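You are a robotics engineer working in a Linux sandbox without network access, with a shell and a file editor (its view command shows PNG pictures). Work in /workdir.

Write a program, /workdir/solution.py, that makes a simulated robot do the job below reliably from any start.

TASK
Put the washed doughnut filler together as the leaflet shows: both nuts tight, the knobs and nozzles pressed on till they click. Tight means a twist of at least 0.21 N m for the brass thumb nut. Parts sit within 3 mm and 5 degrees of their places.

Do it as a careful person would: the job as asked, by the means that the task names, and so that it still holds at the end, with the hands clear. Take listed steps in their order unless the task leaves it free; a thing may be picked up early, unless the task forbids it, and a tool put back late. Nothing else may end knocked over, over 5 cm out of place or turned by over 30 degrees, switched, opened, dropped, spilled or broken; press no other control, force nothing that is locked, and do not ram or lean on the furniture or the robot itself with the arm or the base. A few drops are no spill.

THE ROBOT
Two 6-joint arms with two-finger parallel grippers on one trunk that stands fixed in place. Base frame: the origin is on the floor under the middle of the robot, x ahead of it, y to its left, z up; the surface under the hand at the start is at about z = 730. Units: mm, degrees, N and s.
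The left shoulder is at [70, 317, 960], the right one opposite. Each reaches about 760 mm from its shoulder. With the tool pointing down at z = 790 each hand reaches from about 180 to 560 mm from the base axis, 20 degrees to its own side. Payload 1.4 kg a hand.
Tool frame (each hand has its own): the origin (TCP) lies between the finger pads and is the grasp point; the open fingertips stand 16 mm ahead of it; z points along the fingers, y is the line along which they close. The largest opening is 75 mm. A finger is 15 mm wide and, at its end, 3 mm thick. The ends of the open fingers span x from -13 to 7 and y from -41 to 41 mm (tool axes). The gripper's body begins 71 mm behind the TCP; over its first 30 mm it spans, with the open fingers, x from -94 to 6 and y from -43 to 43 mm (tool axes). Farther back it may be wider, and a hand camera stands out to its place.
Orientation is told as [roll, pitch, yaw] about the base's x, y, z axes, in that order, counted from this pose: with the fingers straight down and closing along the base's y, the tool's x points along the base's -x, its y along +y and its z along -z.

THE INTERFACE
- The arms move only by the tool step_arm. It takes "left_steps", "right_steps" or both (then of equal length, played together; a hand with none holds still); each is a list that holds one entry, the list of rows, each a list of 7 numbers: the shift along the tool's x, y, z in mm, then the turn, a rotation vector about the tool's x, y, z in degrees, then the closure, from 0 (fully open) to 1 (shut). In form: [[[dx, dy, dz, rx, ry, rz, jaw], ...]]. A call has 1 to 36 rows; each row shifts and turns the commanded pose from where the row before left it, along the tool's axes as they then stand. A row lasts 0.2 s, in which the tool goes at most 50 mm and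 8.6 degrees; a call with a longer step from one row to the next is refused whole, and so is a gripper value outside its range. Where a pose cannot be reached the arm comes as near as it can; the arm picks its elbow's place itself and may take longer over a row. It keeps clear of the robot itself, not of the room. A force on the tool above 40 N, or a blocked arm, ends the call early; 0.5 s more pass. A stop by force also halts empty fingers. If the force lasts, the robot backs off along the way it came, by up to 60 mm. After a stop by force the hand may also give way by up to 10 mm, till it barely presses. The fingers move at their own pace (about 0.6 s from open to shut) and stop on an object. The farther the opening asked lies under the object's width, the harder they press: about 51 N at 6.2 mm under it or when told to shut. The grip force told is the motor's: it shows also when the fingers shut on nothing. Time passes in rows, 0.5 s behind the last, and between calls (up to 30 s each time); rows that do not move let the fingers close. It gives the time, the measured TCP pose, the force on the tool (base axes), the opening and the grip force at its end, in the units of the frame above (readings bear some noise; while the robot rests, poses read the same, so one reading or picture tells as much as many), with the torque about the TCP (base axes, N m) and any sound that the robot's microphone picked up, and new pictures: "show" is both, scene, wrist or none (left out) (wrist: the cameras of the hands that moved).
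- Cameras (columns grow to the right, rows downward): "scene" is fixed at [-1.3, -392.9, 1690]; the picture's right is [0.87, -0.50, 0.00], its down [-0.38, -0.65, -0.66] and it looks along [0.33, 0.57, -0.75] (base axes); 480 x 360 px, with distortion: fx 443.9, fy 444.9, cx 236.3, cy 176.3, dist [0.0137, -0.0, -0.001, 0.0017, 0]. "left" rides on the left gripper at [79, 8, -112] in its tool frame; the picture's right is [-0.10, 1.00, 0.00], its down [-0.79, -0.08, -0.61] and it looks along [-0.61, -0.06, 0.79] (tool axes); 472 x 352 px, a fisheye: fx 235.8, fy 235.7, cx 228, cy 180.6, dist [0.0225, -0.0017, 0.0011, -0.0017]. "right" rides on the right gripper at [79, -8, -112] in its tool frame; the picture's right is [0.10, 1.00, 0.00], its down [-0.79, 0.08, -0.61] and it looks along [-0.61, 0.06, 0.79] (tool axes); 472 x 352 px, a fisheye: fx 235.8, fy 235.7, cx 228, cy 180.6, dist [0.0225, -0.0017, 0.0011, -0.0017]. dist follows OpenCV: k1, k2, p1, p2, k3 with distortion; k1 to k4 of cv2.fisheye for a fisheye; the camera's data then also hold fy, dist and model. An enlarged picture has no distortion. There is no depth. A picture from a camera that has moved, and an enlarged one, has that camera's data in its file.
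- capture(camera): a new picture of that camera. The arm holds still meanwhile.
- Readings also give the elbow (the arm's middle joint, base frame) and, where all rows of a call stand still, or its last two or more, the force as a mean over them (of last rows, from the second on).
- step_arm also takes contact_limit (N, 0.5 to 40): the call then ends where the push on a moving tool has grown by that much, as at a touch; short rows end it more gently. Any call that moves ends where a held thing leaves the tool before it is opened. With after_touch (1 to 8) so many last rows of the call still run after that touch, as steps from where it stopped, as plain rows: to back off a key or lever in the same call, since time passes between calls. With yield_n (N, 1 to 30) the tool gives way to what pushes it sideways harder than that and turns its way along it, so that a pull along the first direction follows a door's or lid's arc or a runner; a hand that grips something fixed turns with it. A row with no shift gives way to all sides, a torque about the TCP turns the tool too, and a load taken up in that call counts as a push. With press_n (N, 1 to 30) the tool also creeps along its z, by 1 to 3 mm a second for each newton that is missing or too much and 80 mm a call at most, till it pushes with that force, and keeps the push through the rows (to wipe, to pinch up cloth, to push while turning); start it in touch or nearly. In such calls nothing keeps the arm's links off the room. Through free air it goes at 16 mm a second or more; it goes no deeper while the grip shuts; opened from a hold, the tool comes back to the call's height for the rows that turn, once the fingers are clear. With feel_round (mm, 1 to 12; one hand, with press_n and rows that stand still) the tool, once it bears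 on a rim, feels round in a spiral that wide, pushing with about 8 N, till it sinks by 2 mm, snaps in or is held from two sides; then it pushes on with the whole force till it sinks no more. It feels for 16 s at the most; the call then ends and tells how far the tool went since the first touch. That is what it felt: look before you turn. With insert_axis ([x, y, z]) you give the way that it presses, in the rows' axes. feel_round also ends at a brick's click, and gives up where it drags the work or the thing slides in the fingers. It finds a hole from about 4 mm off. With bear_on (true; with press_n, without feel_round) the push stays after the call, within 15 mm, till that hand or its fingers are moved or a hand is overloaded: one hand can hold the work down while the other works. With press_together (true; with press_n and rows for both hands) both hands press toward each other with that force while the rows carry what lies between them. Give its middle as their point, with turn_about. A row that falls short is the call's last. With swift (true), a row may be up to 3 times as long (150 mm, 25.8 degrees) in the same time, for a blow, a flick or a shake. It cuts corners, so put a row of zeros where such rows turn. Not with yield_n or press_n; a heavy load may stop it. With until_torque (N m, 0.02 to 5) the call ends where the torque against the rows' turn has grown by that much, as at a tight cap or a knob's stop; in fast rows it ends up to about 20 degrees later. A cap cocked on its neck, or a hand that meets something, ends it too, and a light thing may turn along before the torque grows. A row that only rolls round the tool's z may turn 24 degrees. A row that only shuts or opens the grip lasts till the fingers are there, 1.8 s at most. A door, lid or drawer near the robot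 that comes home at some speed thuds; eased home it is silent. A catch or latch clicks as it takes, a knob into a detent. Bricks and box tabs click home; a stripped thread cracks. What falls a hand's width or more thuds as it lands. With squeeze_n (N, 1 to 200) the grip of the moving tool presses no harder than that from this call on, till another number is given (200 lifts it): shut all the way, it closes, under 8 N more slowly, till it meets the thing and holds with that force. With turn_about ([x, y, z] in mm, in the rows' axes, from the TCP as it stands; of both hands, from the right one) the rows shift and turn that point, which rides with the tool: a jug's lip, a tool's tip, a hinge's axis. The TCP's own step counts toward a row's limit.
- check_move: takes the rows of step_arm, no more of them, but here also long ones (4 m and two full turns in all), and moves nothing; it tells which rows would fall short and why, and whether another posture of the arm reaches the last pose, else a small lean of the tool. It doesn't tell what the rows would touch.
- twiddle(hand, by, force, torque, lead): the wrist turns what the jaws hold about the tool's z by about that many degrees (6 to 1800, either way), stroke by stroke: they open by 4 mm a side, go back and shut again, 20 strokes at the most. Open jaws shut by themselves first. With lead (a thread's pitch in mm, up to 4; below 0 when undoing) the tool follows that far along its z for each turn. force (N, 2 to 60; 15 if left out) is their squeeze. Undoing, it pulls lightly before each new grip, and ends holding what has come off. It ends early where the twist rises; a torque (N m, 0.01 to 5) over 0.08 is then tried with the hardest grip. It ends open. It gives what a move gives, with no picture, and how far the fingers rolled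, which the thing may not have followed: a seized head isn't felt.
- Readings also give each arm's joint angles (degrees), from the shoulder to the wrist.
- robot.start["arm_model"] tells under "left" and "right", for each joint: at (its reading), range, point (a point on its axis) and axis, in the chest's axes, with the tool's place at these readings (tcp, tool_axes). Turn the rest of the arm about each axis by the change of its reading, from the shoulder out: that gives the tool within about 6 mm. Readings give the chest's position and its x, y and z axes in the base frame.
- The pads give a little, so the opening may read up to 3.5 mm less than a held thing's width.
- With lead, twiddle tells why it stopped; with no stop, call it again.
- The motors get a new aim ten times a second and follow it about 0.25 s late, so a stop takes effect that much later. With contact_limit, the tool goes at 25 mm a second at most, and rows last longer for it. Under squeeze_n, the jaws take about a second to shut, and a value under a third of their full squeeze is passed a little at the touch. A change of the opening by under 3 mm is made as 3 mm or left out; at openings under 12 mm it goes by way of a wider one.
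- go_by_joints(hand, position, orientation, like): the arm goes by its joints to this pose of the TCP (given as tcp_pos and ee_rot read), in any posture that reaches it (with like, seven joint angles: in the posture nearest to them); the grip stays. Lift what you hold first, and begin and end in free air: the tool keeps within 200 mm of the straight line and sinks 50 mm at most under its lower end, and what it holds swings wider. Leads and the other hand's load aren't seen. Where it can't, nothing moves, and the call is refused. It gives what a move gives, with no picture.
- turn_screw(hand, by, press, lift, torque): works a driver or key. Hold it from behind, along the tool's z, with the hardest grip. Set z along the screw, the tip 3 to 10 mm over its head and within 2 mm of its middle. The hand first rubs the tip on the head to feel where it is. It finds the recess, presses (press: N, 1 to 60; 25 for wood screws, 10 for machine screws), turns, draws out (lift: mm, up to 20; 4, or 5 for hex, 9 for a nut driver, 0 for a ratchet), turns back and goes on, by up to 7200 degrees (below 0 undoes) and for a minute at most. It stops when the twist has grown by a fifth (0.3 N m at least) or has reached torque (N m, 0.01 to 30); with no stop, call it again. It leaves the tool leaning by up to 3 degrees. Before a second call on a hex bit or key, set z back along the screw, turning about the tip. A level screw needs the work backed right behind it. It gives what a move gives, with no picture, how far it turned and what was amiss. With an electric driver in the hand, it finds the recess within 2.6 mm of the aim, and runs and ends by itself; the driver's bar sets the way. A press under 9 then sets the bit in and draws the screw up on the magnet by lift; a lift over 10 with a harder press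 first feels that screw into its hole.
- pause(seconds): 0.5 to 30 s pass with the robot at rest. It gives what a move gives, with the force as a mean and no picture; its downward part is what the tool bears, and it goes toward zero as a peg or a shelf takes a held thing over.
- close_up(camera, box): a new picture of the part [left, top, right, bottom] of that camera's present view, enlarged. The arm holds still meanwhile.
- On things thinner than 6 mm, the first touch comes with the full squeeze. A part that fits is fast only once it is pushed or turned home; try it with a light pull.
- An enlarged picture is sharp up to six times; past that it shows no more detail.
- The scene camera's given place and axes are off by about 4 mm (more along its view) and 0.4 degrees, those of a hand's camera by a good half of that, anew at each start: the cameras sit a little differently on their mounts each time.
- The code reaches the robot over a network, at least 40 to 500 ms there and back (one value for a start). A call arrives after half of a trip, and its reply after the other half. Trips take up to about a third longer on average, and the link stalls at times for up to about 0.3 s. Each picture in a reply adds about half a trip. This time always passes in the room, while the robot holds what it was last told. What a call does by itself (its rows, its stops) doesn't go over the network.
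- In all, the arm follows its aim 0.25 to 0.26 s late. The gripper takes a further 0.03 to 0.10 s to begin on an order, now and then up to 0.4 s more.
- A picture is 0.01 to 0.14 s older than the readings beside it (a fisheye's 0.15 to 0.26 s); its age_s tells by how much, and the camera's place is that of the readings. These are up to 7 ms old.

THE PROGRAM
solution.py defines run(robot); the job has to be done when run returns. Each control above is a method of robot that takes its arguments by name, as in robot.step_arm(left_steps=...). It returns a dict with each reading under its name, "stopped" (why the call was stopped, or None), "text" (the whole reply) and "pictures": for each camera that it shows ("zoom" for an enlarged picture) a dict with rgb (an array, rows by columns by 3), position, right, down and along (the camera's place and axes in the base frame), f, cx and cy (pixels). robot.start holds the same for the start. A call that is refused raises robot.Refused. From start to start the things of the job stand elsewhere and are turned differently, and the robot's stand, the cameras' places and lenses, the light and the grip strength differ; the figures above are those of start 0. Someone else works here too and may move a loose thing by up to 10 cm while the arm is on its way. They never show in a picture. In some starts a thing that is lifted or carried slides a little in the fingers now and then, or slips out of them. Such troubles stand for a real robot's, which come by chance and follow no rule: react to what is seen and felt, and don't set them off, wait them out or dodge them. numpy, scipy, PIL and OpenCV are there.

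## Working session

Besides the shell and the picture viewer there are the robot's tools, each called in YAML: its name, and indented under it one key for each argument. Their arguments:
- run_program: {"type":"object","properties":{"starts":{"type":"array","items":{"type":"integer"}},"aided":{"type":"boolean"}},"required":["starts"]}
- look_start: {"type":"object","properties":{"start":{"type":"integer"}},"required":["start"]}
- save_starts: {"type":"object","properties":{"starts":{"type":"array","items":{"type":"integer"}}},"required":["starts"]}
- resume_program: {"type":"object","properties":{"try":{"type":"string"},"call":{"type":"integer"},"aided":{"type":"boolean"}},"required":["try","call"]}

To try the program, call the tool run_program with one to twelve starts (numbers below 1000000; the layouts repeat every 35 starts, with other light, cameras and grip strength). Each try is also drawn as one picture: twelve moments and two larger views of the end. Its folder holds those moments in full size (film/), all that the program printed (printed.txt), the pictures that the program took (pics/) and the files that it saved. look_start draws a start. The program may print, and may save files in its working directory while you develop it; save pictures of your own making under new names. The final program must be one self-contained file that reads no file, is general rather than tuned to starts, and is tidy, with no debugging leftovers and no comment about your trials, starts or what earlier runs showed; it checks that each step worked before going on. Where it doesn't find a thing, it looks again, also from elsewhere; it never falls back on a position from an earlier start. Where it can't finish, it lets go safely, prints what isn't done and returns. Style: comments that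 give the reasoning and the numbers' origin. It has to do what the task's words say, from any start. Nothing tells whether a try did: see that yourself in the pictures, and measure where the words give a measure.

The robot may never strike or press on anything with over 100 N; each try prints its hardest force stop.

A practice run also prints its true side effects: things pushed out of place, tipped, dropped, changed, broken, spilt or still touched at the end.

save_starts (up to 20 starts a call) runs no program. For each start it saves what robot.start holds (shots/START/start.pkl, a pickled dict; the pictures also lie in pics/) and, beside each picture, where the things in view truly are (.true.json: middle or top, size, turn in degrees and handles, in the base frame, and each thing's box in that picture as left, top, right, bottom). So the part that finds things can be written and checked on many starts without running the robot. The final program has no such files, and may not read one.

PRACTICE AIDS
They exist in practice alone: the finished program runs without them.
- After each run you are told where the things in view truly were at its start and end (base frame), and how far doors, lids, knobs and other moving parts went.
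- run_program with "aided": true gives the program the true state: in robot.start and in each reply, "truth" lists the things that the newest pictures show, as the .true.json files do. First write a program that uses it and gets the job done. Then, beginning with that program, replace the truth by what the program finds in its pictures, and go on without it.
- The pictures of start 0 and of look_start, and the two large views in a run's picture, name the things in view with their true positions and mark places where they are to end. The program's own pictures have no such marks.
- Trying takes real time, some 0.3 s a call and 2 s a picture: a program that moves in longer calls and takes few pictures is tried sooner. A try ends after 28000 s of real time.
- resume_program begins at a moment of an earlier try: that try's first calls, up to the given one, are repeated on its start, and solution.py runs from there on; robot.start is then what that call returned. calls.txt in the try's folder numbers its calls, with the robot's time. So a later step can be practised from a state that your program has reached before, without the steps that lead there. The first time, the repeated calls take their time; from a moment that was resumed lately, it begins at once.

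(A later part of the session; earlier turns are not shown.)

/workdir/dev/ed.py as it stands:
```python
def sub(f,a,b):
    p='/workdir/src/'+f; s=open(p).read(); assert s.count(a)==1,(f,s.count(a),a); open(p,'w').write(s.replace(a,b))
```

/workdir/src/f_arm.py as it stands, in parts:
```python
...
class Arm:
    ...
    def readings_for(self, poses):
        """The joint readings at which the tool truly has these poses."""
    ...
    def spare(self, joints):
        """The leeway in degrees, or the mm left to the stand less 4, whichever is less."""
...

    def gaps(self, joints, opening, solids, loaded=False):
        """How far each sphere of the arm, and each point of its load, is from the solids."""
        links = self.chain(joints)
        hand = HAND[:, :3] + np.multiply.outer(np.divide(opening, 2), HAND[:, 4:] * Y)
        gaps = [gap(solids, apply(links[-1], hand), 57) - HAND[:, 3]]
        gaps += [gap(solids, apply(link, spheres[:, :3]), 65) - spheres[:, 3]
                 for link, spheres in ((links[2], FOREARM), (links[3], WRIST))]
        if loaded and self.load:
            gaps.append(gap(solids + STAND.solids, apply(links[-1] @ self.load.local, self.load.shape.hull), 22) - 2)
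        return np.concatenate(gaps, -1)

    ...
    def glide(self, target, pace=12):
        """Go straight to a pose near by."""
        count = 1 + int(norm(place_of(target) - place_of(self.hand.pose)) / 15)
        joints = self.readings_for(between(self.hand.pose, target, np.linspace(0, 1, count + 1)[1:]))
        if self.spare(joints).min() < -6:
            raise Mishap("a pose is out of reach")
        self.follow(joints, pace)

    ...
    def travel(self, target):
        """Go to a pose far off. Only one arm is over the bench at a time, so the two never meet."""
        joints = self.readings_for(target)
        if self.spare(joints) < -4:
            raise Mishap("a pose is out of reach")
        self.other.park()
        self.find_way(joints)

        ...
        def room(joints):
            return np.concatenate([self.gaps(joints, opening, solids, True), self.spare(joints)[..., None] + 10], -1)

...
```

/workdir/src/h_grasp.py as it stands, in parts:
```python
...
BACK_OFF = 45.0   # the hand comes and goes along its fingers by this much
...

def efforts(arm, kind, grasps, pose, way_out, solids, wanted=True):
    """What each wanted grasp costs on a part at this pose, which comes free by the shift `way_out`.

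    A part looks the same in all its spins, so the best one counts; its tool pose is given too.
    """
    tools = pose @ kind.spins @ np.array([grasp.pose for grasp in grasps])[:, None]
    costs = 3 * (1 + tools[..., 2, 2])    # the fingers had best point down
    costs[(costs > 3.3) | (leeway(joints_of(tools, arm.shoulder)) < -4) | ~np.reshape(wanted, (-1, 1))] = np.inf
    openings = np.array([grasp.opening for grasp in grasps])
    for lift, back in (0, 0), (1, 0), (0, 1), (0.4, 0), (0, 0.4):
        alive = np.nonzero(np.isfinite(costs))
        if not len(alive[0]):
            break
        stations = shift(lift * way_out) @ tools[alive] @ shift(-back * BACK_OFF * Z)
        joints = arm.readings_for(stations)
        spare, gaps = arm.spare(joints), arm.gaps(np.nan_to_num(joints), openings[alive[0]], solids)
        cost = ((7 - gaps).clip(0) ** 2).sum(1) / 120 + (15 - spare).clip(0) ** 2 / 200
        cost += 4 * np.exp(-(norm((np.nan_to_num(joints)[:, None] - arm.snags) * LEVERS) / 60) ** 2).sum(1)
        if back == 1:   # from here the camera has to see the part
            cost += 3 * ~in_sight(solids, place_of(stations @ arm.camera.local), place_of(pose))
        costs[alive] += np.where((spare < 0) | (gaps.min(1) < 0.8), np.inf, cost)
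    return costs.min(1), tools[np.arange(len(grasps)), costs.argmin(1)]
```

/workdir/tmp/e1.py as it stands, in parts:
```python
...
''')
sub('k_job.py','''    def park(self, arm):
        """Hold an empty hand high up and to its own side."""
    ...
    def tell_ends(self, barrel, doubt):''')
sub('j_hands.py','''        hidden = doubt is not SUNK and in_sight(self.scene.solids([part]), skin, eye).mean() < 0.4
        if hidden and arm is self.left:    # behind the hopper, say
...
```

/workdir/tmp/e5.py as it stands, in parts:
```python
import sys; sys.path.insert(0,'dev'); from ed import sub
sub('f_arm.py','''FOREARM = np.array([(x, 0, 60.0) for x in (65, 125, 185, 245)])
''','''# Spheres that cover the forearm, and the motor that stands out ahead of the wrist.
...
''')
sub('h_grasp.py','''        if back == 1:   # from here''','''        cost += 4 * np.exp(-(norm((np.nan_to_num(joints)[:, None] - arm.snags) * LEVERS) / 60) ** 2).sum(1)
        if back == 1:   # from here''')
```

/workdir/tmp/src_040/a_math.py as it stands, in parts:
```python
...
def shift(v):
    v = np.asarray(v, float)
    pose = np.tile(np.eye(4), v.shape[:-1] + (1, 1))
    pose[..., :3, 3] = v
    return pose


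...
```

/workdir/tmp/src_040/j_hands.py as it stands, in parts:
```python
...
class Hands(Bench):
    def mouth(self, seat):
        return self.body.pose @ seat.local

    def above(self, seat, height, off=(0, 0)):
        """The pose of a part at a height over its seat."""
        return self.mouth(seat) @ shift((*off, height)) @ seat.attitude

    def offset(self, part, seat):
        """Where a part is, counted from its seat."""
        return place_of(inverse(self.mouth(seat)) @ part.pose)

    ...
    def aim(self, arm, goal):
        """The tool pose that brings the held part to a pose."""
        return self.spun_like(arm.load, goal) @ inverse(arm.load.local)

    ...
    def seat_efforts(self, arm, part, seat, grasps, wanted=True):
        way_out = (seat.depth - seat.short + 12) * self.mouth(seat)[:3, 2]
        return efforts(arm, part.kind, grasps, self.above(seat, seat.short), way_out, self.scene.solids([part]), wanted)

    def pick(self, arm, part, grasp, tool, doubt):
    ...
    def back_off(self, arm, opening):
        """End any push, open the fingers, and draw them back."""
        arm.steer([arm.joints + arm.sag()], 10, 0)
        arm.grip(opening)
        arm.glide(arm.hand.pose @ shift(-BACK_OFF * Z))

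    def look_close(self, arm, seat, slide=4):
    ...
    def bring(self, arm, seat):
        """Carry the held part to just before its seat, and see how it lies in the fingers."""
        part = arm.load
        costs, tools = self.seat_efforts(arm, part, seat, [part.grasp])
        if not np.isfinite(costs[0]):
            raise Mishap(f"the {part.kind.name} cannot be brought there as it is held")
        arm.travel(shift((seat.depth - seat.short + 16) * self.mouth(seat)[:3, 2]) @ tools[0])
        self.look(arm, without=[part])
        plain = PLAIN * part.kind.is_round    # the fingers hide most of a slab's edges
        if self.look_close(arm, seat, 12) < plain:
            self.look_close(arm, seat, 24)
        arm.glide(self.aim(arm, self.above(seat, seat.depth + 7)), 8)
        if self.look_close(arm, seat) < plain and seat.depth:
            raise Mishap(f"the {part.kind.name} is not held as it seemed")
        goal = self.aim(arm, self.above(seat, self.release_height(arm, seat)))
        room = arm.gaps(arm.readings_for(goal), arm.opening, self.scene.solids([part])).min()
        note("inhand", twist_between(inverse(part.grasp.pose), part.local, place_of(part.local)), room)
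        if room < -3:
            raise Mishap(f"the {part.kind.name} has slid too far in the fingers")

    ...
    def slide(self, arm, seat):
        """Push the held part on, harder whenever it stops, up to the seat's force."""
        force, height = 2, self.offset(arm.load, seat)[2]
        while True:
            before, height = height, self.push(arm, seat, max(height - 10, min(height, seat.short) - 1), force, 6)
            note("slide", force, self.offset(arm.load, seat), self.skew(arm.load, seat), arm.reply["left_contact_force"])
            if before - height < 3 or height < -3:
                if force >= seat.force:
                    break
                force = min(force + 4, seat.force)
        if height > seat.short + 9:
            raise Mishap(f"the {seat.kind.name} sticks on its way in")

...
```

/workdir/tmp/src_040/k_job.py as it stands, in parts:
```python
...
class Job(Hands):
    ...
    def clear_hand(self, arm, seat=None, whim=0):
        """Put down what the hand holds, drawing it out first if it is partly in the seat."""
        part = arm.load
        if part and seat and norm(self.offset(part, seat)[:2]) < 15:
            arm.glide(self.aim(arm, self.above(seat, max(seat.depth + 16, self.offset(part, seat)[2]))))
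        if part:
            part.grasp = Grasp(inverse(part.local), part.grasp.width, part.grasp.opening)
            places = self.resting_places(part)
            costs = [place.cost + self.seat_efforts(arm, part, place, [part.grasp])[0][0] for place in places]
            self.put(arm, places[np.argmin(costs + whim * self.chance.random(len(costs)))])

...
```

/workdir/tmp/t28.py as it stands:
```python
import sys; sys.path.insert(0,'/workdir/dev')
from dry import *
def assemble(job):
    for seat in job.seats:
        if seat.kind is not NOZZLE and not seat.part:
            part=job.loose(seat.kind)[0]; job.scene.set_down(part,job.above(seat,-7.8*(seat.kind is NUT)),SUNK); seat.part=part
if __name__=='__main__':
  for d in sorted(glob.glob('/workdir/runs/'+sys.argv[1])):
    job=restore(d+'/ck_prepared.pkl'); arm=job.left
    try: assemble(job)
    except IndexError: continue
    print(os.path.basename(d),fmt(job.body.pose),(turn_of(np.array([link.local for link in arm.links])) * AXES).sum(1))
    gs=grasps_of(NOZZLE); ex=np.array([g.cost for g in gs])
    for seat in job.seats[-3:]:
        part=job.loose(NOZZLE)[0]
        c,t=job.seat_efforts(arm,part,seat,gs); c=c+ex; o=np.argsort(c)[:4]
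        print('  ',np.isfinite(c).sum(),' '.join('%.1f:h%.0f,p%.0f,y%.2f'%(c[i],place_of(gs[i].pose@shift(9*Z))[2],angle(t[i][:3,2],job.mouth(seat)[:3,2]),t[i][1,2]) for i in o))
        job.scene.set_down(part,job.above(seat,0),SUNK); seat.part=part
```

```bash
cd /workdir; python - <<'E'
import sys; sys.path.insert(0,'dev')
from ed import sub
sub('f_arm.py','''    def gaps(self, joints, opening, solids, loaded=False):''','''    def first_free(self, poses):
        """The first of these poses that the arm can have, or else the one that it comes nearest to."""
        return poses[np.argmax(self.spare(self.readings_for(poses)).clip(max=1))]

    def gaps(self, joints, opening, solids, loaded=False):''')
sub('h_grasp.py','''def efforts(arm, kind, grasps, pose, way_out, solids, wanted=True):''','''def efforts(arm, kind, grasps, pose, way_out, solids, wanted=True, back_off=BACK_OFF):''')
sub('h_grasp.py','shift(-back * BACK_OFF * Z)','shift(-back * back_off * Z)')
sub('j_hands.py','''        way_out = (seat.depth - seat.short + 12) * self.mouth(seat)[:3, 2]
        return efforts(arm, part.kind, grasps, self.above(seat, seat.short), way_out, self.scene.solids([part]), wanted)
''','''        # Between the spigots and the robot's own stand, the hand has to make do with less room.
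        ahead, back_off = (7, 25) if seat.kind is NOZZLE and seat.depth else (12, BACK_OFF)
        way_out, solids = (seat.depth - seat.short + ahead) * self.mouth(seat)[:3, 2], self.scene.solids([part])
        return efforts(arm, part.kind, grasps, self.above(seat, seat.short), way_out, solids, wanted, back_off)
''')
sub('j_hands.py','''        arm.glide(arm.hand.pose @ shift(-BACK_OFF * Z))
''','''        arm.glide(arm.first_free(arm.hand.pose @ shift(np.outer((BACK_OFF, 35, 25), -Z))))
''')
sub('j_hands.py','''        arm.travel(shift((seat.depth - seat.short + 16) * self.mouth(seat)[:3, 2]) @ tools[0])
''','''        ahead = np.outer(np.add((16, 13, 10, 7), seat.depth - seat.short), self.mouth(seat)[:3, 2])
        arm.travel(arm.first_free(shift(ahead) @ tools[0]))
''')
sub('j_hands.py','''        if height > seat.short + 9:
''','''        # Any part is seen to in the next look, but a nozzle that is not on up to its catch would fall off.
        if height > seat.short + (1.3 if seat.kind is NOZZLE else 9):
''')
sub('k_job.py','''            arm.glide(self.aim(arm, self.above(seat, max(seat.depth + 16, self.offset(part, seat)[2]))))
''','''            heights = np.maximum(np.add((16, 11, 6), seat.depth), self.offset(part, seat)[2])
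            arm.glide(arm.first_free(np.array([self.aim(arm, self.above(seat, height)) for height in heights])))
''')
E
python tmp/t28.py '040_start[48][30]'; python tmp/t28.py '039_start[348]*';  python dev/dry.py '040_start43'
```

```text
040_start40 (414.8,273.0,729.7|z -0.00,0.00,1.00|x 1.00,-0.00,0.00) [ 0.46  1.61  0.26  1.68 -2.6  -2.57]
   52 1.0:h-20,p130,y-0.00 1.0:h-20,p127,y-0.00 1.3:h-20,p127,y-0.00 1.3:h-21,p135,y0.35
   69 1.0:h-20,p130,y-0.00 1.0:h-20,p127,y-0.00 1.2:h-21,p135,y-0.35 1.3:h-20,p127,y-0.00
   72 0.7:h-20,p130,y-0.00 1.0:h-20,p127,y-0.00 1.0:h-21,p135,y0.18 1.1:h-20,p130,y-0.00
040_start43 (351.9,223.7,730.0|z 0.00,0.00,1.00|x 1.00,-0.00,-0.00) [ 0.38  0.76  0.64  4.7  -0.58  0.34]
   6 5.1:h32,p102,y-0.00 5.2:h29,p102,y-0.00 5.9:h33,p100,y-0.00 6.6:h32,p102,y-0.00
   6 5.0:h32,p102,y-0.00 5.1:h29,p102,y-0.00 6.0:h33,p100,y-0.00 6.5:h32,p102,y-0.00
   6 4.8:h32,p102,y-0.00 4.9:h29,p102,y-0.00 5.7:h33,p100,y-0.00 6.3:h32,p102,y-0.00
040_start80 (371.7,275.6,729.9|z 0.00,0.00,1.00|x 1.00,-0.00,-0.00) [-0.28  1.05  0.14  0.49  0.2   0.62]
   16 4.0:h32,p102,y-0.00 4.1:h29,p102,y-0.00 4.6:h30,p102,y-0.00 4.6:h29,p105,y-0.00
   16 4.0:h32,p102,y-0.00 4.1:h29,p102,y-0.00 4.7:h30,p102,y-0.00 4.7:h29,p105,y-0.00
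   18 3.8:h32,p102,y-0.00 3.8:h29,p102,y-0.00 4.3:h30,p102,y-0.00 4.3:h29,p105,y-0.00
039_start38 (481.2,271.4,729.7|z -0.00,-0.00,1.00|x 1.00,-0.01,0.00) [-0.44  0.97 -0.15 -1.34 -0.47  0.16]
   204 0.7:h-20,p130,y-0.00 0.9:h-21,p135,y-0.00 1.0:h-20,p127,y-0.00 1.1:h-20,p130,y-0.00
   217 0.7:h-20,p130,y-0.00 0.9:h-21,p135,y-0.00 1.0:h-20,p127,y-0.00 1.1:h-20,p130,y-0.00
   217 0.7:h-20,p130,y-0.00 0.9:h-21,p135,y-0.00 1.0:h-20,p127,y-0.00 1.1:h-20,p130,y-0.00
039_start39 (394.7,218.3,729.9|z -0.00,0.00,1.00|x 1.00,-0.01,0.00) [ 0.35  0.67 -0.82 -4.05 -2.77  0.53]
   28 2.6:h29,p105,y-0.00 2.6:h30,p102,y-0.00 2.7:h33,p102,y-0.00 2.8:h26,p105,y-0.00
   28 2.5:h30,p102,y-0.00 2.5:h29,p105,y-0.00 2.6:h26,p105,y-0.00 2.7:h33,p102,y-0.00
   28 2.8:h30,p102,y-0.00 2.8:h29,p105,y-0.00 2.9:h33,p102,y-0.00 2.9:h32,p102,y-0.00
039_start45 (371.2,274.4,730.0|z 0.00,0.00,1.00|x 1.00,-0.00,-0.00) [-0.03  0.9   0.11  0.56  0.14  0.46]
   16 3.9:h32,p102,y-0.00 3.9:h29,p102,y-0.00 4.2:h29,p105,y-0.00 4.2:h30,p102,y-0.00
   16 3.8:h32,p102,y-0.00 3.9:h29,p102,y-0.00 4.3:h30,p102,y-0.00 4.3:h29,p105,y-0.00
   20 3.6:h32,p102,y-0.00 3.7:h29,p102,y-0.00 4.0:h29,p105,y-0.00 4.0:h30,p102,y-0.00
039_start8 (352.5,222.8,730.2|z 0.00,0.00,1.00|x 1.00,-0.00,-0.00) [ 0.16  0.92  0.48  4.75 -0.62  0.45]
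   6 4.9:h32,p102,y-0.00 5.0:h29,p102,y-0.00 5.7:h33,p100,y-0.00 6.4:h32,p102,y-0.00
   6 4.9:h29,p102,y-0.00 5.0:h32,p102,y-0.00 5.7:h33,p100,y-0.00 6.4:h29,p102,y-0.00
   6 4.6:h32,p102,y-0.00 4.7:h29,p102,y-0.00 5.4:h33,p100,y-0.00 6.1:h32,p102,y-0.00
040_start43 x352  bal:1 1 [room 1barrel]3>2 bar:0 0 0 pla:0 nut:0 13r>0 pis:3 3 3 bar:7 kno:0 0 0 noz:6 9>6 9>5 | gen 0.3 max 4 len 479 42s
```

```bash
cd /workdir; cp tmp/sol_dev.py solution.py; cat solution.py; rm -rf tmp/src_046; cp -r src tmp/src_046; sed -n 120,200p dev/harness.py; df -h /workdir | tail -1; du -sh runs
```

```text
import sys; sys.path.insert(0,'/workdir/dev')
import harness as H
from harness import *
def body(job):
    try:
        for i,(name,seat,action) in enumerate(list(job.steps())[1:]):
            if i<getattr(job,'done',0): continue
            log('STEP',i,name); job.persist(seat,action); job.done=i+1
            checkpoint(job,'s%02d'%i)
        log('ALL DONE'); print('all done')
    finally:
        job.withdraw()
def run(robot): H.run(robot,body)
        body(job)
    except Exception:
        log(traceback.format_exc()); print(traceback.format_exc()[-400:])
/dev/vda        252G   12G   71G  14% /
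8.2G	runs
```

run_program:
  starts: [78,83,109,77,35,20,21,22,23,24,25,26]

```text
start 78: the program ran to its end; ended at 1647 s after 958 calls; force stops 0; side effects: none; picture: runs/046_start78/film.png
truly, at the start (base frame, mm): red valve ball middle [351.0, 617.0, 739.0], turned 5.0 degrees; steel barrel middle [176.0, 563.0, 760.0], turned 98.0 degrees; white piston middle [470.0, 535.0, 796.0], turned -90.0 degrees; red valve ball middle [219.0, 338.0, 739.0], turned 30.0 degrees; steel barrel middle [536.0, 360.0, 760.0], turned -101.0 degrees; white piston middle [470.0, 480.0, 796.0], turned -90.0 degrees; red valve ball middle [181.0, 515.0, 739.0], turned 127.0 degrees; steel barrel middle [287.0, 239.0, 760.0], turned 30.0 degrees; white piston middle [470.0, 425.0, 796.0], turned -90.0 degrees; grey clamp plate middle [341.0, -108.0, 760.0], turned -1.0 degrees; red press bar middle [340.0, -176.0, 760.0], turned -1.0 degrees; black knob middle [305.0, 535.0, 763.0], turned -90.0 degrees; white nozzle middle [249.0, -33.0, 750.0], turned -91.0 degrees; black knob middle [305.0, 480.0, 762.0], turned -90.0 degrees; white nozzle middle [249.0, 22.0, 750.0], turned -91.0 degrees; black knob middle [305.0, 425.0, 762.0], turned -90.0 degrees
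truly, at the end (base frame, mm): steel barrel middle [375.0, 281.0, 827.0], turned 53.0 degrees; white piston middle [374.0, 225.0, 860.0], turned 0.0 degrees; steel barrel middle [374.0, 170.0, 827.0], turned -146.0 degrees; white piston middle [375.0, 281.0, 860.0], turned -180.0 degrees; steel barrel middle [375.0, 225.0, 827.0], turned 30.0 degrees; white piston middle [374.0, 170.0, 861.0], turned 0.0 degrees; grey clamp plate middle [375.0, 225.0, 859.0], turned 90.0 degrees; red press bar middle [374.0, 225.0, 902.0], turned -91.0 degrees; black knob middle [375.0, 281.0, 921.0], turned 165.0 degrees; white nozzle middle [303.0, 170.0, 780.0], turned -90.0 degrees; black knob middle [374.0, 225.0, 921.0], turned 165.0 degrees; white nozzle middle [303.0, 280.0, 779.0], turned -91.0 degrees; black knob middle [374.0, 170.0, 921.0], turned -165.0 degrees; white nozzle middle [303.0, 225.0, 780.0], turned -90.0 degrees; brass thumb nut middle [375.0, 123.0, 873.0], turned 100.0 degrees; brass thumb nut middle [375.0, 327.0, 873.0], turned 119.0 degrees
all done

start 83: the program ran to its end; ended at 1646 s after 942 calls; force stops 0; side effects: none; picture: runs/046_start83/film.png
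truly, at the start (base frame, mm): steel barrel middle [437.0, 427.0, 760.0], turned -29.0 degrees; white piston middle [520.0, 585.0, 796.0], turned -90.0 degrees; red valve ball middle [258.0, 352.0, 739.0], turned 122.0 degrees; steel barrel middle [516.0, 651.0, 760.0], turned -159.0 degrees; white piston middle [520.0, 530.0, 796.0], turned -90.0 degrees; steel barrel middle [273.0, 415.0, 760.0], turned 79.0 degrees; white piston middle [520.0, 475.0, 796.0], turned -90.0 degrees; grey clamp plate middle [402.0, -13.0, 760.0], turned 0.0 degrees; red press bar middle [402.0, -81.0, 760.0], turned 0.0 degrees; black knob middle [355.0, 585.0, 763.0], turned -90.0 degrees; white nozzle middle [308.0, 61.0, 750.0], turned -90.0 degrees; black knob middle [355.0, 530.0, 762.0], turned -90.0 degrees; white nozzle middle [308.0, 116.0, 750.0], turned -90.0 degrees; black knob middle [355.0, 475.0, 762.0], turned -90.0 degrees; white nozzle middle [443.0, 116.0, 750.0], turned -90.0 degrees; brass thumb nut middle [357.0, 231.0, 738.0], turned 53.0 degrees
truly, at the end (base frame, mm): steel barrel middle [426.0, 330.0, 827.0], turned -137.0 degrees; white piston middle [424.0, 220.0, 861.0], turned -44.0 degrees; steel barrel middle [424.0, 220.0, 827.0], turned -160.0 degrees; white piston middle [425.0, 330.0, 860.0], turned -119.0 degrees; steel barrel middle [424.0, 275.0, 827.0], turned 154.0 degrees; white piston middle [424.0, 275.0, 860.0], turned -137.0 degrees; grey clamp plate middle [424.0, 276.0, 859.0], turned 90.0 degrees; red press bar middle [424.0, 276.0, 902.0], turned -91.0 degrees; black knob middle [425.0, 330.0, 921.0], turned -15.0 degrees; white nozzle middle [353.0, 275.0, 780.0], turned -90.0 degrees; black knob middle [424.0, 275.0, 921.0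], turned -75.0 degrees; white nozzle middle [353.0, 220.0, 780.0], turned -90.0 degrees; black knob middle [424.0, 220.0, 921.0], turned -60.0 degrees; white nozzle middle [353.0, 330.0, 780.0], turned -90.0 degrees; brass thumb nut middle [425.0, 173.0, 873.0], turned 90.0 degrees; brass thumb nut middle [425.0, 377.0, 873.0], turned -73.0 degrees
all done

start 109: the program ran to its end; ended at 1661 s after 836 calls; force stops 0; side effects: none; picture: runs/046_start109/film.png
truly, at the start (base frame, mm): red valve ball middle [497.0, 622.0, 739.0], turned 110.0 degrees; steel barrel middle [540.0, 481.0, 760.0], turned 145.0 degrees; white piston middle [482.0, 545.0, 796.0], turned -92.0 degrees; red valve ball middle [304.0, 204.0, 739.0], turned 5.0 degrees; steel barrel middle [557.0, 354.0, 760.0], turned 45.0 degrees; white piston middle [481.0, 490.0, 796.0], turned -92.0 degrees; red valve ball middle [324.0, 617.0, 739.0], turned 177.0 degrees; steel barrel middle [232.0, 350.0, 760.0], turned 117.0 degrees; white piston middle [479.0, 435.0, 796.0], turned -92.0 degrees; grey clamp plate middle [372.0, -106.0, 760.0], turned 8.0 degrees; red press bar middle [382.0, -173.0, 760.0], turned 8.0 degrees; black knob middle [317.0, 550.0, 763.0], turned -92.0 degrees; white nozzle middle [269.0, -46.0, 750.0], turned -82.0 degrees; black knob middle [316.0, 495.0, 762.0], turned -92.0 degrees; white nozzle middle [261.0, 8.0, 750.0], turned -82.0 degrees; black knob middle [314.0, 440.0, 762.0], turned -92.0 degrees
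truly, at the end (base frame, mm): steel barrel middle [374.0, 280.0, 827.0], turned 130.0 degrees; white piston middle [374.0, 170.0, 861.0], turned -134.0 degrees; steel barrel middle [374.0, 170.0, 827.0], turned 90.0 degrees; white piston middle [374.0, 280.0, 860.0], turned -75.0 degrees; steel barrel middle [374.0, 224.0, 827.0], turned -168.0 degrees; white piston middle [374.0, 225.0, 860.0], turned -63.0 degrees; grey clamp plate middle [374.0, 225.0, 859.0], turned -90.0 degrees; red press bar middle [374.0, 225.0, 902.0], turned -90.0 degrees; black knob middle [374.0, 280.0, 921.0], turned -45.0 degrees; white nozzle middle [303.0, 280.0, 780.0], turned -90.0 degrees; black knob middle [374.0, 225.0, 921.0], turned -45.0 degrees; white nozzle middle [303.0, 170.0, 780.0], turned -91.0 degrees; black knob middle [374.0, 170.0, 921.0], turned -45.0 degrees; white nozzle middle [303.0, 225.0, 780.0], turned -91.0 degrees; brass thumb nut middle [375.0, 327.0, 873.0], turned -30.0 degrees; brass thumb nut middle [375.0, 123.0, 873.0], turned 111.0 degrees
all done

start 77: the program ran to its end; ended at 1045 s after 485 calls; force stops 0; side effects: none; picture: runs/046_start77/film.png
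truly, at the start (base frame, mm): red valve ball middle [360.0, 233.0, 739.0], turned -17.0 degrees; steel barrel middle [347.0, 302.0, 760.0], turned 48.0 degrees; white piston middle [563.0, 505.0, 796.0], turned -104.0 degrees; red valve ball middle [320.0, 211.0, 739.0], turned -47.0 degrees; steel barrel middle [665.0, 452.0, 748.0], turned -105.0 degrees; white piston middle [550.0, 452.0, 796.0], turned -104.0 degrees; red valve ball middle [249.0, 396.0, 739.0], turned 85.0 degrees; steel barrel middle [610.0, 168.0, 760.0], turned 7.0 degrees; white piston middle [537.0, 398.0, 796.0], turned -104.0 degrees; grey clamp plate middle [419.0, -81.0, 760.0], turned -1.0 degrees; red press bar middle [417.0, -149.0, 760.0], turned -1.0 degrees; black knob middle [403.0, 545.0, 763.0], turned -104.0 degrees; white nozzle middle [326.0, -6.0, 750.0], turned -91.0 degrees; black knob middle [390.0, 492.0, 762.0], turned -104.0 degrees; white nozzle middle [327.0, 49.0, 750.0], turned -91.0 degrees; black knob middle [377.0, 439.0, 762.0], turned -104.0 degrees
truly, at the end (base frame, mm): steel barrel middle [424.0, 225.0, 827.0], turned -46.0 degrees; white piston middle [24.0, -180.0, 59.0], turned -65.0 degrees; steel barrel middle [426.0, 279.0, 827.0], turned -46.0 degrees; white piston middle [510.0, 480.0, 763.0], turned -125.0 degrees; steel barrel middle [425.0, 170.0, 827.0], turned 84.0 degrees; white piston middle [536.0, 399.0, 796.0], turned -104.0 degrees; grey clamp plate middle [352.0, -115.0, 756.0], turned -58.0 degrees; red press bar middle [386.0, -205.0, 736.0], turned -17.0 degrees; black knob middle [400.0, 552.0, 763.0], turned -117.0 degrees; white nozzle middle [326.0, -5.0, 750.0], turned -91.0 degrees; black knob middle [390.0, 492.0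, 762.0], turned -104.0 degrees; white nozzle middle [327.0, 49.0, 750.0], turned -91.0 degrees; black knob middle [377.0, 440.0, 762.0], turned -104.0 degrees; white nozzle middle [462.0, 47.0, 750.0], turned -91.0 degrees; brass thumb nut middle [545.0, 24.0, 750.0], turned -114.0 degrees; brass thumb nut middle [575.0, 245.0, 738.0], turned 57.0 degrees
ts))])
    ~~~~~~~~~~^^^^^^^^^^^^^^^^^^^^^^^^^^^^^^^^^^^^^^^^^
  File "/workdir/src/k_job.py", line 190, in sweep
    costs += self.plan_push(part, poker, grasps)[1]
             ~~~~~~~~~~~~~~^^^^^^^^^^^^^^^^^^^^^
  File "/workdir/src/k_job.py", line 179, in plan_push
    raise Mishap(f"the {part.kind.name} lies where it cannot be got at")
harness.Mishap: the plate lies where it cannot be got at

start 35: the program ran to its end; ended at 1291 s after 731 calls; force stops 0; side effects: none; picture: runs/046_start35/film.png
truly, at the start (base frame, mm): red valve ball middle [333.0, 684.0, 739.0], turned 103.0 degrees; steel barrel middle [405.0, 674.0, 760.0], turned 5.0 degrees; white piston middle [451.0, 578.0, 796.0], turned -92.0 degrees; red valve ball middle [489.0, 669.0, 739.0], turned -153.0 degrees; steel barrel middle [541.0, 325.0, 760.0], turned 101.0 degrees; white piston middle [449.0, 523.0, 796.0], turned -92.0 degrees; steel barrel middle [283.0, 666.0, 760.0], turned 23.0 degrees; white piston middle [448.0, 468.0, 796.0], turned -92.0 degrees; grey clamp plate middle [405.0, -45.0, 760.0], turned 0.0 degrees; red press bar middle [405.0, -113.0, 760.0], turned 0.0 degrees; black knob middle [286.0, 583.0, 763.0], turned -92.0 degrees; white nozzle middle [312.0, 29.0, 750.0], turned -90.0 degrees; black knob middle [284.0, 528.0, 762.0], turned -92.0 degrees; white nozzle middle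 [312.0, 84.0, 750.0], turned -90.0 degrees; black knob middle [283.0, 473.0, 762.0], turned -92.0 degrees; white nozzle middle [447.0, 83.0, 750.0], turned -90.0 degrees
truly, at the end (base frame, mm): steel barrel middle [374.0, 275.0, 827.0], turned -144.0 degrees; white piston middle [451.0, 578.0, 796.0], turned -92.0 degrees; steel barrel middle [374.0, 329.0, 827.0], turned 131.0 degrees; white piston middle [449.0, 523.0, 796.0], turned -92.0 degrees; steel barrel middle [374.0, 220.0, 827.0], turned -67.0 degrees; white piston middle [448.0, 468.0, 796.0], turned -92.0 degrees; grey clamp plate middle [375.0, 276.0, 863.0], turned 90.0 degrees; red press bar middle [405.0, -113.0, 760.0], turned 0.0 degrees; black knob middle [286.0, 583.0, 763.0], turned -92.0 degrees; white nozzle middle [312.0, 29.0, 750.0], turned -90.0 degrees; black knob middle [284.0, 528.0, 762.0], turned -92.0 degrees; white nozzle middle [312.0, 84.0, 750.0], turned -90.0 degrees; black knob middle [283.0, 473.0, 762.0], turned -92.0 degrees; white nozzle middle [447.0, 83.0, 750.0], turned -90.0 degrees; brass thumb nut middle [375.0, 377.0, 871.0], turned -55.0 degrees; brass thumb nut middle [376.0, 174.0, 883.0], turned 168.0 degrees
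le "/workdir/src/k_job.py", line 288, in half_turns
    arm.follow(arm.readings_for(self.over_nut(seat, rolls[::-1], height)), 100, swift=True)
    ~~~~~~~~~~^^^^^^^^^^^^^^^^^^^^^^^^^^^^^^^^^^^^^^^^^^^^^^^^^^^^^^^^^^^^^^^^^^^^^^^^^^^^^
  File "/workdir/src/f_arm.py", line 274, in follow
    raise Mishap("the arm did not get where it was sent")
harness.Mishap: the arm did not get where it was sent

start 20: the program ran to its end; ended at 1810 s after 853 calls; force stops 0; side effects: none; picture: runs/046_start20/film.png
truly, at the start (base frame, mm): red valve ball middle [549.0, 634.0, 739.0], turned -69.0 degrees; steel barrel middle [460.0, 625.0, 760.0], turned -47.0 degrees; white piston middle [556.0, 559.0, 796.0], turned -95.0 degrees; red valve ball middle [494.0, 412.0, 742.0], turned 144.0 degrees; steel barrel middle [297.0, 647.0, 760.0], turned 103.0 degrees; white piston middle [551.0, 504.0, 796.0], turned -95.0 degrees; red valve ball middle [629.0, 620.0, 739.0], turned 162.0 degrees; steel barrel middle [356.0, 162.0, 760.0], turned -66.0 degrees; white piston middle [547.0, 450.0, 796.0], turned -95.0 degrees; grey clamp plate middle [430.0, -72.0, 760.0], turned -4.0 degrees; red press bar middle [425.0, -139.0, 760.0], turned -4.0 degrees; black knob middle [391.0, 573.0, 763.0], turned -95.0 degrees; white nozzle middle [341.0, 8.0, 750.0], turned -94.0 degrees; black knob middle [387.0, 518.0, 762.0], turned -95.0 degrees; white nozzle middle [344.0, 63.0, 750.0], turned -94.0 degrees; black knob middle [382.0, 463.0, 762.0], turned -95.0 degrees
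truly, at the end (base frame, mm): steel barrel middle [474.0, 330.0, 827.0], turned -77.0 degrees; white piston middle [474.0, 275.0, 860.0], turned -3.0 degrees; steel barrel middle [474.0, 220.0, 827.0], turned 178.0 degrees; white piston middle [474.0, 220.0, 861.0], turned -120.0 degrees; steel barrel middle [474.0, 275.0, 827.0], turned 39.0 degrees; white piston middle [474.0, 330.0, 860.0], turned -150.0 degrees; grey clamp plate middle [474.0, 275.0, 859.0], turned -90.0 degrees; red press bar middle [474.0, 276.0, 902.0], turned -90.0 degrees; black knob middle [474.0, 220.0, 921.0], turned -60.0 degrees; white nozzle middle [403.0, 220.0, 780.0], turned -90.0 degrees; black knob middle [474.0, 275.0, 921.0], turned -45.0 degrees; white nozzle middle [403.0, 330.0, 780.0], turned -90.0 degrees; black knob middle [474.0, 330.0, 921.0], turned -30.0 degrees; white nozzle middle [403.0, 275.0, 780.0], turned -90.0 degrees; brass thumb nut middle [475.0, 173.0, 873.0], turned -175.0 degrees; brass thumb nut middle [475.0, 377.0, 873.0], turned -62.0 degrees
all done

start 21: the program ran to its end; ended at 1772 s after 979 calls; force stops 0; side effects: none; picture: runs/046_start21/film.png
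truly, at the start (base frame, mm): red valve ball middle [600.0, 521.0, 739.0], turned -68.0 degrees; steel barrel middle [236.0, 400.0, 747.0], turned -8.0 degrees; white piston middle [486.0, 581.0, 796.0], turned -94.0 degrees; red valve ball middle [331.0, 239.0, 739.0], turned 152.0 degrees; steel barrel middle [243.0, 341.0, 760.0], turned -163.0 degrees; white piston middle [482.0, 526.0, 796.0], turned -94.0 degrees; red valve ball middle [578.0, 348.0, 739.0], turned -18.0 degrees; steel barrel middle [543.0, 618.0, 760.0], turned 107.0 degrees; white piston middle [478.0, 471.0, 796.0], turned -94.0 degrees; grey clamp plate middle [460.0, -39.0, 760.0], turned 12.0 degrees; red press bar middle [474.0, -106.0, 760.0], turned 12.0 degrees; black knob middle [321.0, 592.0, 762.0], turned -94.0 degrees; white nozzle middle [353.0, 14.0, 750.0], turned -78.0 degrees; black knob middle [317.0, 537.0, 762.0], turned -94.0 degrees; white nozzle middle [342.0, 68.0, 750.0], turned -78.0 degrees; black knob middle [313.0, 483.0, 762.0], turned -94.0 degrees
truly, at the end (base frame, mm): steel barrel middle [425.0, 220.0, 827.0], turned 45.0 degrees; white piston middle [425.0, 220.0, 861.0], turned -29.0 degrees; steel barrel middle [425.0, 275.0, 827.0], turned -88.0 degrees; white piston middle [425.0, 330.0, 860.0], turned -60.0 degrees; steel barrel middle [425.0, 330.0, 827.0], turned 93.0 degrees; white piston middle [425.0, 274.0, 860.0], turned 58.0 degrees; grey clamp plate middle [425.0, 274.0, 859.0], turned -90.0 degrees; red press bar middle [425.0, 275.0, 902.0], turned -90.0 degrees; black knob middle [425.0, 330.0, 921.0], turned -45.0 degrees; white nozzle middle [353.0, 275.0, 780.0], turned -90.0 degrees; black knob middle [425.0, 274.0, 921.0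], turned -45.0 degrees; white nozzle middle [353.0, 330.0, 780.0], turned -90.0 degrees; black knob middle [425.0, 220.0, 921.0], turned -75.0 degrees; white nozzle middle [353.0, 220.0, 780.0], turned -90.0 degrees; brass thumb nut middle [425.0, 173.0, 873.0], turned -7.0 degrees; brass thumb nut middle [425.0, 377.0, 873.0], turned -23.0 degrees
all done

start 22: the program ran to its end; ended at 1709 s after 871 calls; force stops 0; side effects: none; picture: runs/046_start22/film.png
truly, at the start (base frame, mm): red valve ball middle [231.0, 360.0, 739.0], turned -113.0 degrees; steel barrel middle [597.0, 462.0, 760.0], turned 162.0 degrees; white piston middle [520.0, 585.0, 796.0], turned -90.0 degrees; red valve ball middle [386.0, 631.0, 739.0], turned -96.0 degrees; steel barrel middle [505.0, 428.0, 761.0], turned -64.0 degrees; white piston middle [520.0, 530.0, 796.0], turned -90.0 degrees; red valve ball middle [355.0, 237.0, 739.0], turned -36.0 degrees; steel barrel middle [329.0, 319.0, 760.0], turned 89.0 degrees; white piston middle [520.0, 476.0, 796.0], turned -90.0 degrees; grey clamp plate middle [375.0, -47.0, 760.0], turned 6.0 degrees; red press bar middle [383.0, -115.0, 760.0], turned 6.0 degrees; black knob middle [355.0, 585.0, 763.0], turned -90.0 degrees; white nozzle middle [275.0, 17.0, 750.0], turned -84.0 degrees; black knob middle [355.0, 530.0, 762.0], turned -90.0 degrees; white nozzle middle [269.0, 71.0, 750.0], turned -84.0 degrees; black knob middle [355.0, 475.0, 762.0], turned -90.0 degrees
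truly, at the end (base frame, mm): steel barrel middle [424.0, 330.0, 827.0], turned 100.0 degrees; white piston middle [424.0, 220.0, 861.0], turned -45.0 degrees; steel barrel middle [424.0, 220.0, 827.0], turned 178.0 degrees; white piston middle [424.0, 330.0, 860.0], turned -120.0 degrees; steel barrel middle [424.0, 276.0, 827.0], turned 164.0 degrees; white piston middle [424.0, 276.0, 860.0], turned 164.0 degrees; grey clamp plate middle [424.0, 276.0, 859.0], turned 90.0 degrees; red press bar middle [424.0, 275.0, 902.0], turned -90.0 degrees; black knob middle [424.0, 276.0, 921.0], turned -75.0 degrees; white nozzle middle [353.0, 330.0, 780.0], turned -89.0 degrees; black knob middle [424.0, 330.0, 921.0], turned -29.0 degrees; white nozzle middle [353.0, 220.0, 780.0], turned -90.0 degrees; black knob middle [424.0, 220.0, 921.0], turned -46.0 degrees; white nozzle middle [353.0, 275.0, 780.0], turned -89.0 degrees; brass thumb nut middle [425.0, 377.0, 873.0], turned -52.0 degrees; brass thumb nut middle [425.0, 173.0, 873.0], turned 10.0 degrees
all done

start 23: the program ran to its end; ended at 1139 s after 593 calls; force stops 0; side effects: none; picture: runs/046_start23/film.png
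truly, at the start (base frame, mm): red valve ball middle [312.0, 661.0, 739.0], turned 28.0 degrees; steel barrel middle [230.0, 653.0, 760.0], turned 147.0 degrees; white piston middle [585.0, 559.0, 796.0], turned -91.0 degrees; red valve ball middle [295.0, 369.0, 739.0], turned 34.0 degrees; steel barrel middle [559.0, 645.0, 760.0], turned 178.0 degrees; white piston middle [585.0, 504.0, 796.0], turned -91.0 degrees; red valve ball middle [355.0, 232.0, 739.0], turned -122.0 degrees; steel barrel middle [278.0, 271.0, 760.0], turned 106.0 degrees; white piston middle [584.0, 449.0, 796.0], turned -91.0 degrees; grey clamp plate middle [416.0, -45.0, 760.0], turned 5.0 degrees; red press bar middle [423.0, -113.0, 760.0], turned 5.0 degrees; black knob middle [420.0, 561.0, 763.0], turned -91.0 degrees; white nozzle middle [316.0, 19.0, 750.0], turned -85.0 degrees; black knob middle [420.0, 506.0, 762.0], turned -91.0 degrees; white nozzle middle [311.0, 74.0, 750.0], turned -85.0 degrees; black knob middle [419.0, 451.0, 762.0], turned -91.0 degrees
truly, at the end (base frame, mm): steel barrel middle [425.0, 275.0, 827.0], turned 147.0 degrees; white piston middle [425.0, 330.0, 860.0], turned -62.0 degrees; steel barrel middle [425.0, 220.0, 827.0], turned 176.0 degrees; white piston middle [424.0, 275.0, 860.0], turned -90.0 degrees; steel barrel middle [425.0, 330.0, 827.0], turned -179.0 degrees; white piston middle [551.0, 544.0, 763.0], turned 163.0 degrees; grey clamp plate middle [425.0, 275.0, 859.0], turned 90.0 degrees; red press bar middle [423.0, -113.0, 760.0], turned 5.0 degrees; black knob middle [420.0, 561.0, 763.0], turned -91.0 degrees; white nozzle middle [316.0, 19.0, 750.0], turned -85.0 degrees; black knob middle [420.0, 506.0, 762.0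], turned -91.0 degrees; white nozzle middle [311.0, 74.0, 750.0], turned -85.0 degrees; black knob middle [419.0, 451.0, 762.0], turned -91.0 degrees; white nozzle middle [445.0, 87.0, 750.0], turned -85.0 degrees; brass thumb nut middle [425.0, 377.0, 873.0], turned -103.0 degrees; brass thumb nut middle [425.0, 173.0, 873.0], turned 107.0 degrees
 shunned)
    ~~~~~~~~~~~~~~^^^^^^^^^^^^^^^^^^^^^^
  File "/workdir/src/k_job.py", line 154, in make_room
    self.sweep(parts[self.chance.integers(len(parts))])
    ~~~~~~~~~~^^^^^^^^^^^^^^^^^^^^^^^^^^^^^^^^^^^^^^^^^
  File "/workdir/src/k_job.py", line 188, in sweep
    raise Mishap(f"the {part.kind.name} lies where it cannot be got at")
harness.Mishap: the piston lies where it cannot be got at

start 24: the program ran to its end; ended at 2354 s after 1092 calls; force stops 0; side effects: none; picture: runs/046_start24/film.png
truly, at the start (base frame, mm): red valve ball middle [231.0, 543.0, 739.0], turned 51.0 degrees; steel barrel middle [262.0, 680.0, 747.0], turned 6.0 degrees; white piston middle [514.0, 594.0, 796.0], turned -89.0 degrees; red valve ball middle [460.0, 683.0, 739.0], turned 82.0 degrees; steel barrel middle [607.0, 559.0, 760.0], turned -35.0 degrees; white piston middle [515.0, 539.0, 796.0], turned -89.0 degrees; red valve ball middle [324.0, 327.0, 739.0], turned -6.0 degrees; steel barrel middle [502.0, 394.0, 766.0], turned 141.0 degrees; white piston middle [516.0, 484.0, 796.0], turned -89.0 degrees; grey clamp plate middle [389.0, -15.0, 760.0], turned 2.0 degrees; red press bar middle [391.0, -83.0, 760.0], turned 2.0 degrees; black knob middle [349.0, 591.0, 763.0], turned -89.0 degrees; white nozzle middle [293.0, 56.0, 750.0], turned -88.0 degrees; black knob middle [350.0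, 536.0, 762.0], turned -89.0 degrees; white nozzle middle [291.0, 111.0, 750.0], turned -88.0 degrees; black knob middle [351.0, 481.0, 762.0], turned -89.0 degrees
truly, at the end (base frame, mm): steel barrel middle [426.0, 220.0, 827.0], turned -135.0 degrees; white piston middle [426.0, 220.0, 861.0], turned -46.0 degrees; steel barrel middle [424.0, 275.0, 827.0], turned -35.0 degrees; white piston middle [425.0, 329.0, 860.0], turned 14.0 degrees; steel barrel middle [425.0, 330.0, 827.0], turned 2.0 degrees; white piston middle [425.0, 275.0, 860.0], turned -135.0 degrees; grey clamp plate middle [425.0, 275.0, 859.0], turned 90.0 degrees; red press bar middle [425.0, 275.0, 902.0], turned -90.0 degrees; black knob middle [425.0, 329.0, 921.0], turned -15.0 degrees; white nozzle middle [353.0, 275.0, 780.0], turned -90.0 degrees; black knob middle [425.0, 275.0, 921.0], turned 0.0 degrees; white nozzle middle [353.0, 330.0, 780.0], turned -90.0 degrees; black knob middle [426.0, 220.0, 921.0], turned -61.0 degrees; white nozzle middle [320.0, 226.0, 739.0], turned -90.0 degrees; brass thumb nut middle [425.0, 173.0, 873.0], turned -124.0 degrees; brass thumb nut middle [425.0, 377.0, 873.0], turned 106.0 degrees
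 shunned)
    ~~~~~~~~~~~~~~^^^^^^^^^^^^^^^^^^^^^^
  File "/workdir/src/k_job.py", line 154, in make_room
    self.sweep(parts[self.chance.integers(len(parts))])
    ~~~~~~~~~~^^^^^^^^^^^^^^^^^^^^^^^^^^^^^^^^^^^^^^^^^
  File "/workdir/src/k_job.py", line 188, in sweep
    raise Mishap(f"the {part.kind.name} lies where it cannot be got at")
harness.Mishap: the nozzle lies where it cannot be got at

start 25: the program ran to its end; ended at 1861 s after 988 calls; force stops 1, the hardest at 40 N; side effects: none; picture: runs/046_start25/film.png
truly, at the start (base frame, mm): red valve ball middle [233.0, 343.0, 739.0], turned -174.0 degrees; steel barrel middle [565.0, 337.0, 760.0], turned -97.0 degrees; white piston middle [451.0, 531.0, 796.0], turned -87.0 degrees; red valve ball middle [429.0, 374.0, 739.0], turned -54.0 degrees; steel barrel middle [512.0, 609.0, 760.0], turned 28.0 degrees; white piston middle [454.0, 476.0, 796.0], turned -87.0 degrees; red valve ball middle [310.0, 302.0, 739.0], turned -166.0 degrees; steel barrel middle [256.0, 253.0, 760.0], turned -97.0 degrees; white piston middle [457.0, 421.0, 796.0], turned -87.0 degrees; grey clamp plate middle [329.0, -107.0, 760.0], turned -13.0 degrees; red press bar middle [314.0, -173.0, 760.0], turned -13.0 degrees; black knob middle [286.0, 522.0, 763.0], turned -87.0 degrees; white nozzle middle [255.0, -14.0, 750.0], turned -103.0 degrees; black knob middle [289.0, 467.0, 762.0], turned -87.0 degrees; white nozzle middle [267.0, 40.0, 750.0], turned -103.0 degrees; black knob middle [292.0, 412.0, 762.0], turned -87.0 degrees
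truly, at the end (base frame, mm): steel barrel middle [375.0, 280.0, 827.0], turned -82.0 degrees; white piston middle [374.0, 225.0, 860.0], turned -106.0 degrees; steel barrel middle [374.0, 170.0, 827.0], turned 44.0 degrees; white piston middle [374.0, 170.0, 861.0], turned 1.0 degrees; steel barrel middle [374.0, 225.0, 827.0], turned -24.0 degrees; white piston middle [374.0, 281.0, 860.0], turned -15.0 degrees; grey clamp plate middle [374.0, 225.0, 859.0], turned -90.0 degrees; red press bar middle [374.0, 226.0, 902.0], turned -90.0 degrees; black knob middle [374.0, 170.0, 921.0], turned -59.0 degrees; white nozzle middle [303.0, 280.0, 780.0], turned 91.0 degrees; black knob middle [374.0, 225.0, 921.0], turned -45.0 degrees; white nozzle middle [303.0, 225.0, 780.0], turned -90.0 degrees; black knob middle [374.0, 281.0, 921.0], turned -45.0 degrees; white nozzle middle [426.0, 89.0, 740.0], turned -149.0 degrees; brass thumb nut middle [375.0, 327.0, 873.0], turned 28.0 degrees; brass thumb nut middle [375.0, 123.0, 873.0], turned -51.0 degrees
 shunned)
    ~~~~~~~~~~~~~~^^^^^^^^^^^^^^^^^^^^^^
  File "/workdir/src/k_job.py", line 154, in make_room
    self.sweep(parts[self.chance.integers(len(parts))])
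    ~~~~~~~~~~^^^^^^^^^^^^^^^^^^^^^^^^^^^^^^^^^^^^^^^^^
  File "/workdir/src/k_job.py", line 188, in sweep
    raise Mishap(f"the {part.kind.name} lies where it cannot be got at")
harness.Mishap: the nozzle lies where it cannot be got at

start 26: the program ran to its end; ended at 2022 s after 993 calls; force stops 0; side effects: filler nozzle3 is still touched; picture: runs/046_start26/film.png
truly, at the start (base frame, mm): red valve ball middle [340.0, 400.0, 739.0], turned 67.0 degrees; steel barrel middle [270.0, 641.0, 760.0], turned -8.0 degrees; white piston middle [570.0, 585.0, 796.0], turned -90.0 degrees; red valve ball middle [554.0, 645.0, 739.0], turned 120.0 degrees; steel barrel middle [359.0, 320.0, 760.0], turned -1.0 degrees; white piston middle [570.0, 530.0, 796.0], turned -90.0 degrees; steel barrel middle [354.0, 376.0, 760.0], turned -29.0 degrees; white piston middle [570.0, 475.0, 796.0], turned -90.0 degrees; grey clamp plate middle [450.0, -44.0, 760.0], turned 0.0 degrees; red press bar middle [450.0, -112.0, 760.0], turned 0.0 degrees; black knob middle [405.0, 585.0, 763.0], turned -90.0 degrees; white nozzle middle [357.0, 30.0, 750.0], turned -90.0 degrees; black knob middle [405.0, 530.0, 762.0], turned -90.0 degrees; white nozzle middle [357.0, 85.0, 750.0], turned -90.0 degrees; black knob middle [405.0, 475.0, 762.0], turned -90.0 degrees; white nozzle middle [492.0, 85.0, 750.0], turned -90.0 degrees
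truly, at the end (base frame, mm): steel barrel middle [474.0, 330.0, 827.0], turned -25.0 degrees; white piston middle [474.0, 220.0, 861.0], turned -164.0 degrees; steel barrel middle [474.0, 220.0, 827.0], turned -3.0 degrees; white piston middle [473.0, 275.0, 860.0], turned 45.0 degrees; steel barrel middle [474.0, 275.0, 827.0], turned -15.0 degrees; white piston middle [474.0, 330.0, 860.0], turned 105.0 degrees; grey clamp plate middle [474.0, 275.0, 859.0], turned -90.0 degrees; red press bar middle [474.0, 275.0, 902.0], turned -90.0 degrees; black knob middle [473.0, 275.0, 921.0], turned -45.0 degrees; white nozzle middle [358.0, 28.0, 750.0], turned -91.0 degrees; black knob middle [474.0, 330.0, 921.0], turned -75.0 degrees; white nozzle middle [359.0, 87.0, 750.0], turned -91.0 degrees; black knob middle [474.0, 220.0, 921.0], turned -150.0 degrees; white nozzle middle [372.0, 276.0, 778.0], turned -89.0 degrees; brass thumb nut middle [475.0, 377.0, 873.0], turned 91.0 degrees; brass thumb nut middle [475.0, 173.0, 873.0], turned 85.0 degrees
len(costs)))])
    ~~~~~~~~^^^^^^^^^^^^^^^^^^^^^^^^^^^^^^^^^^^^^^^^^^^^^^^^^^^^^^^^^^^^^^^^^^^^^^^
  File "/workdir/src/j_hands.py", line 217, in put
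    self.bring(arm, seat)
    ~~~~~~~~~~^^^^^^^^^^^
  File "/workdir/src/j_hands.py", line 123, in bring
    raise Mishap(f"the {part.kind.name} cannot be brought there as it is held")
harness.Mishap: the nozzle cannot be brought there as it is held
```

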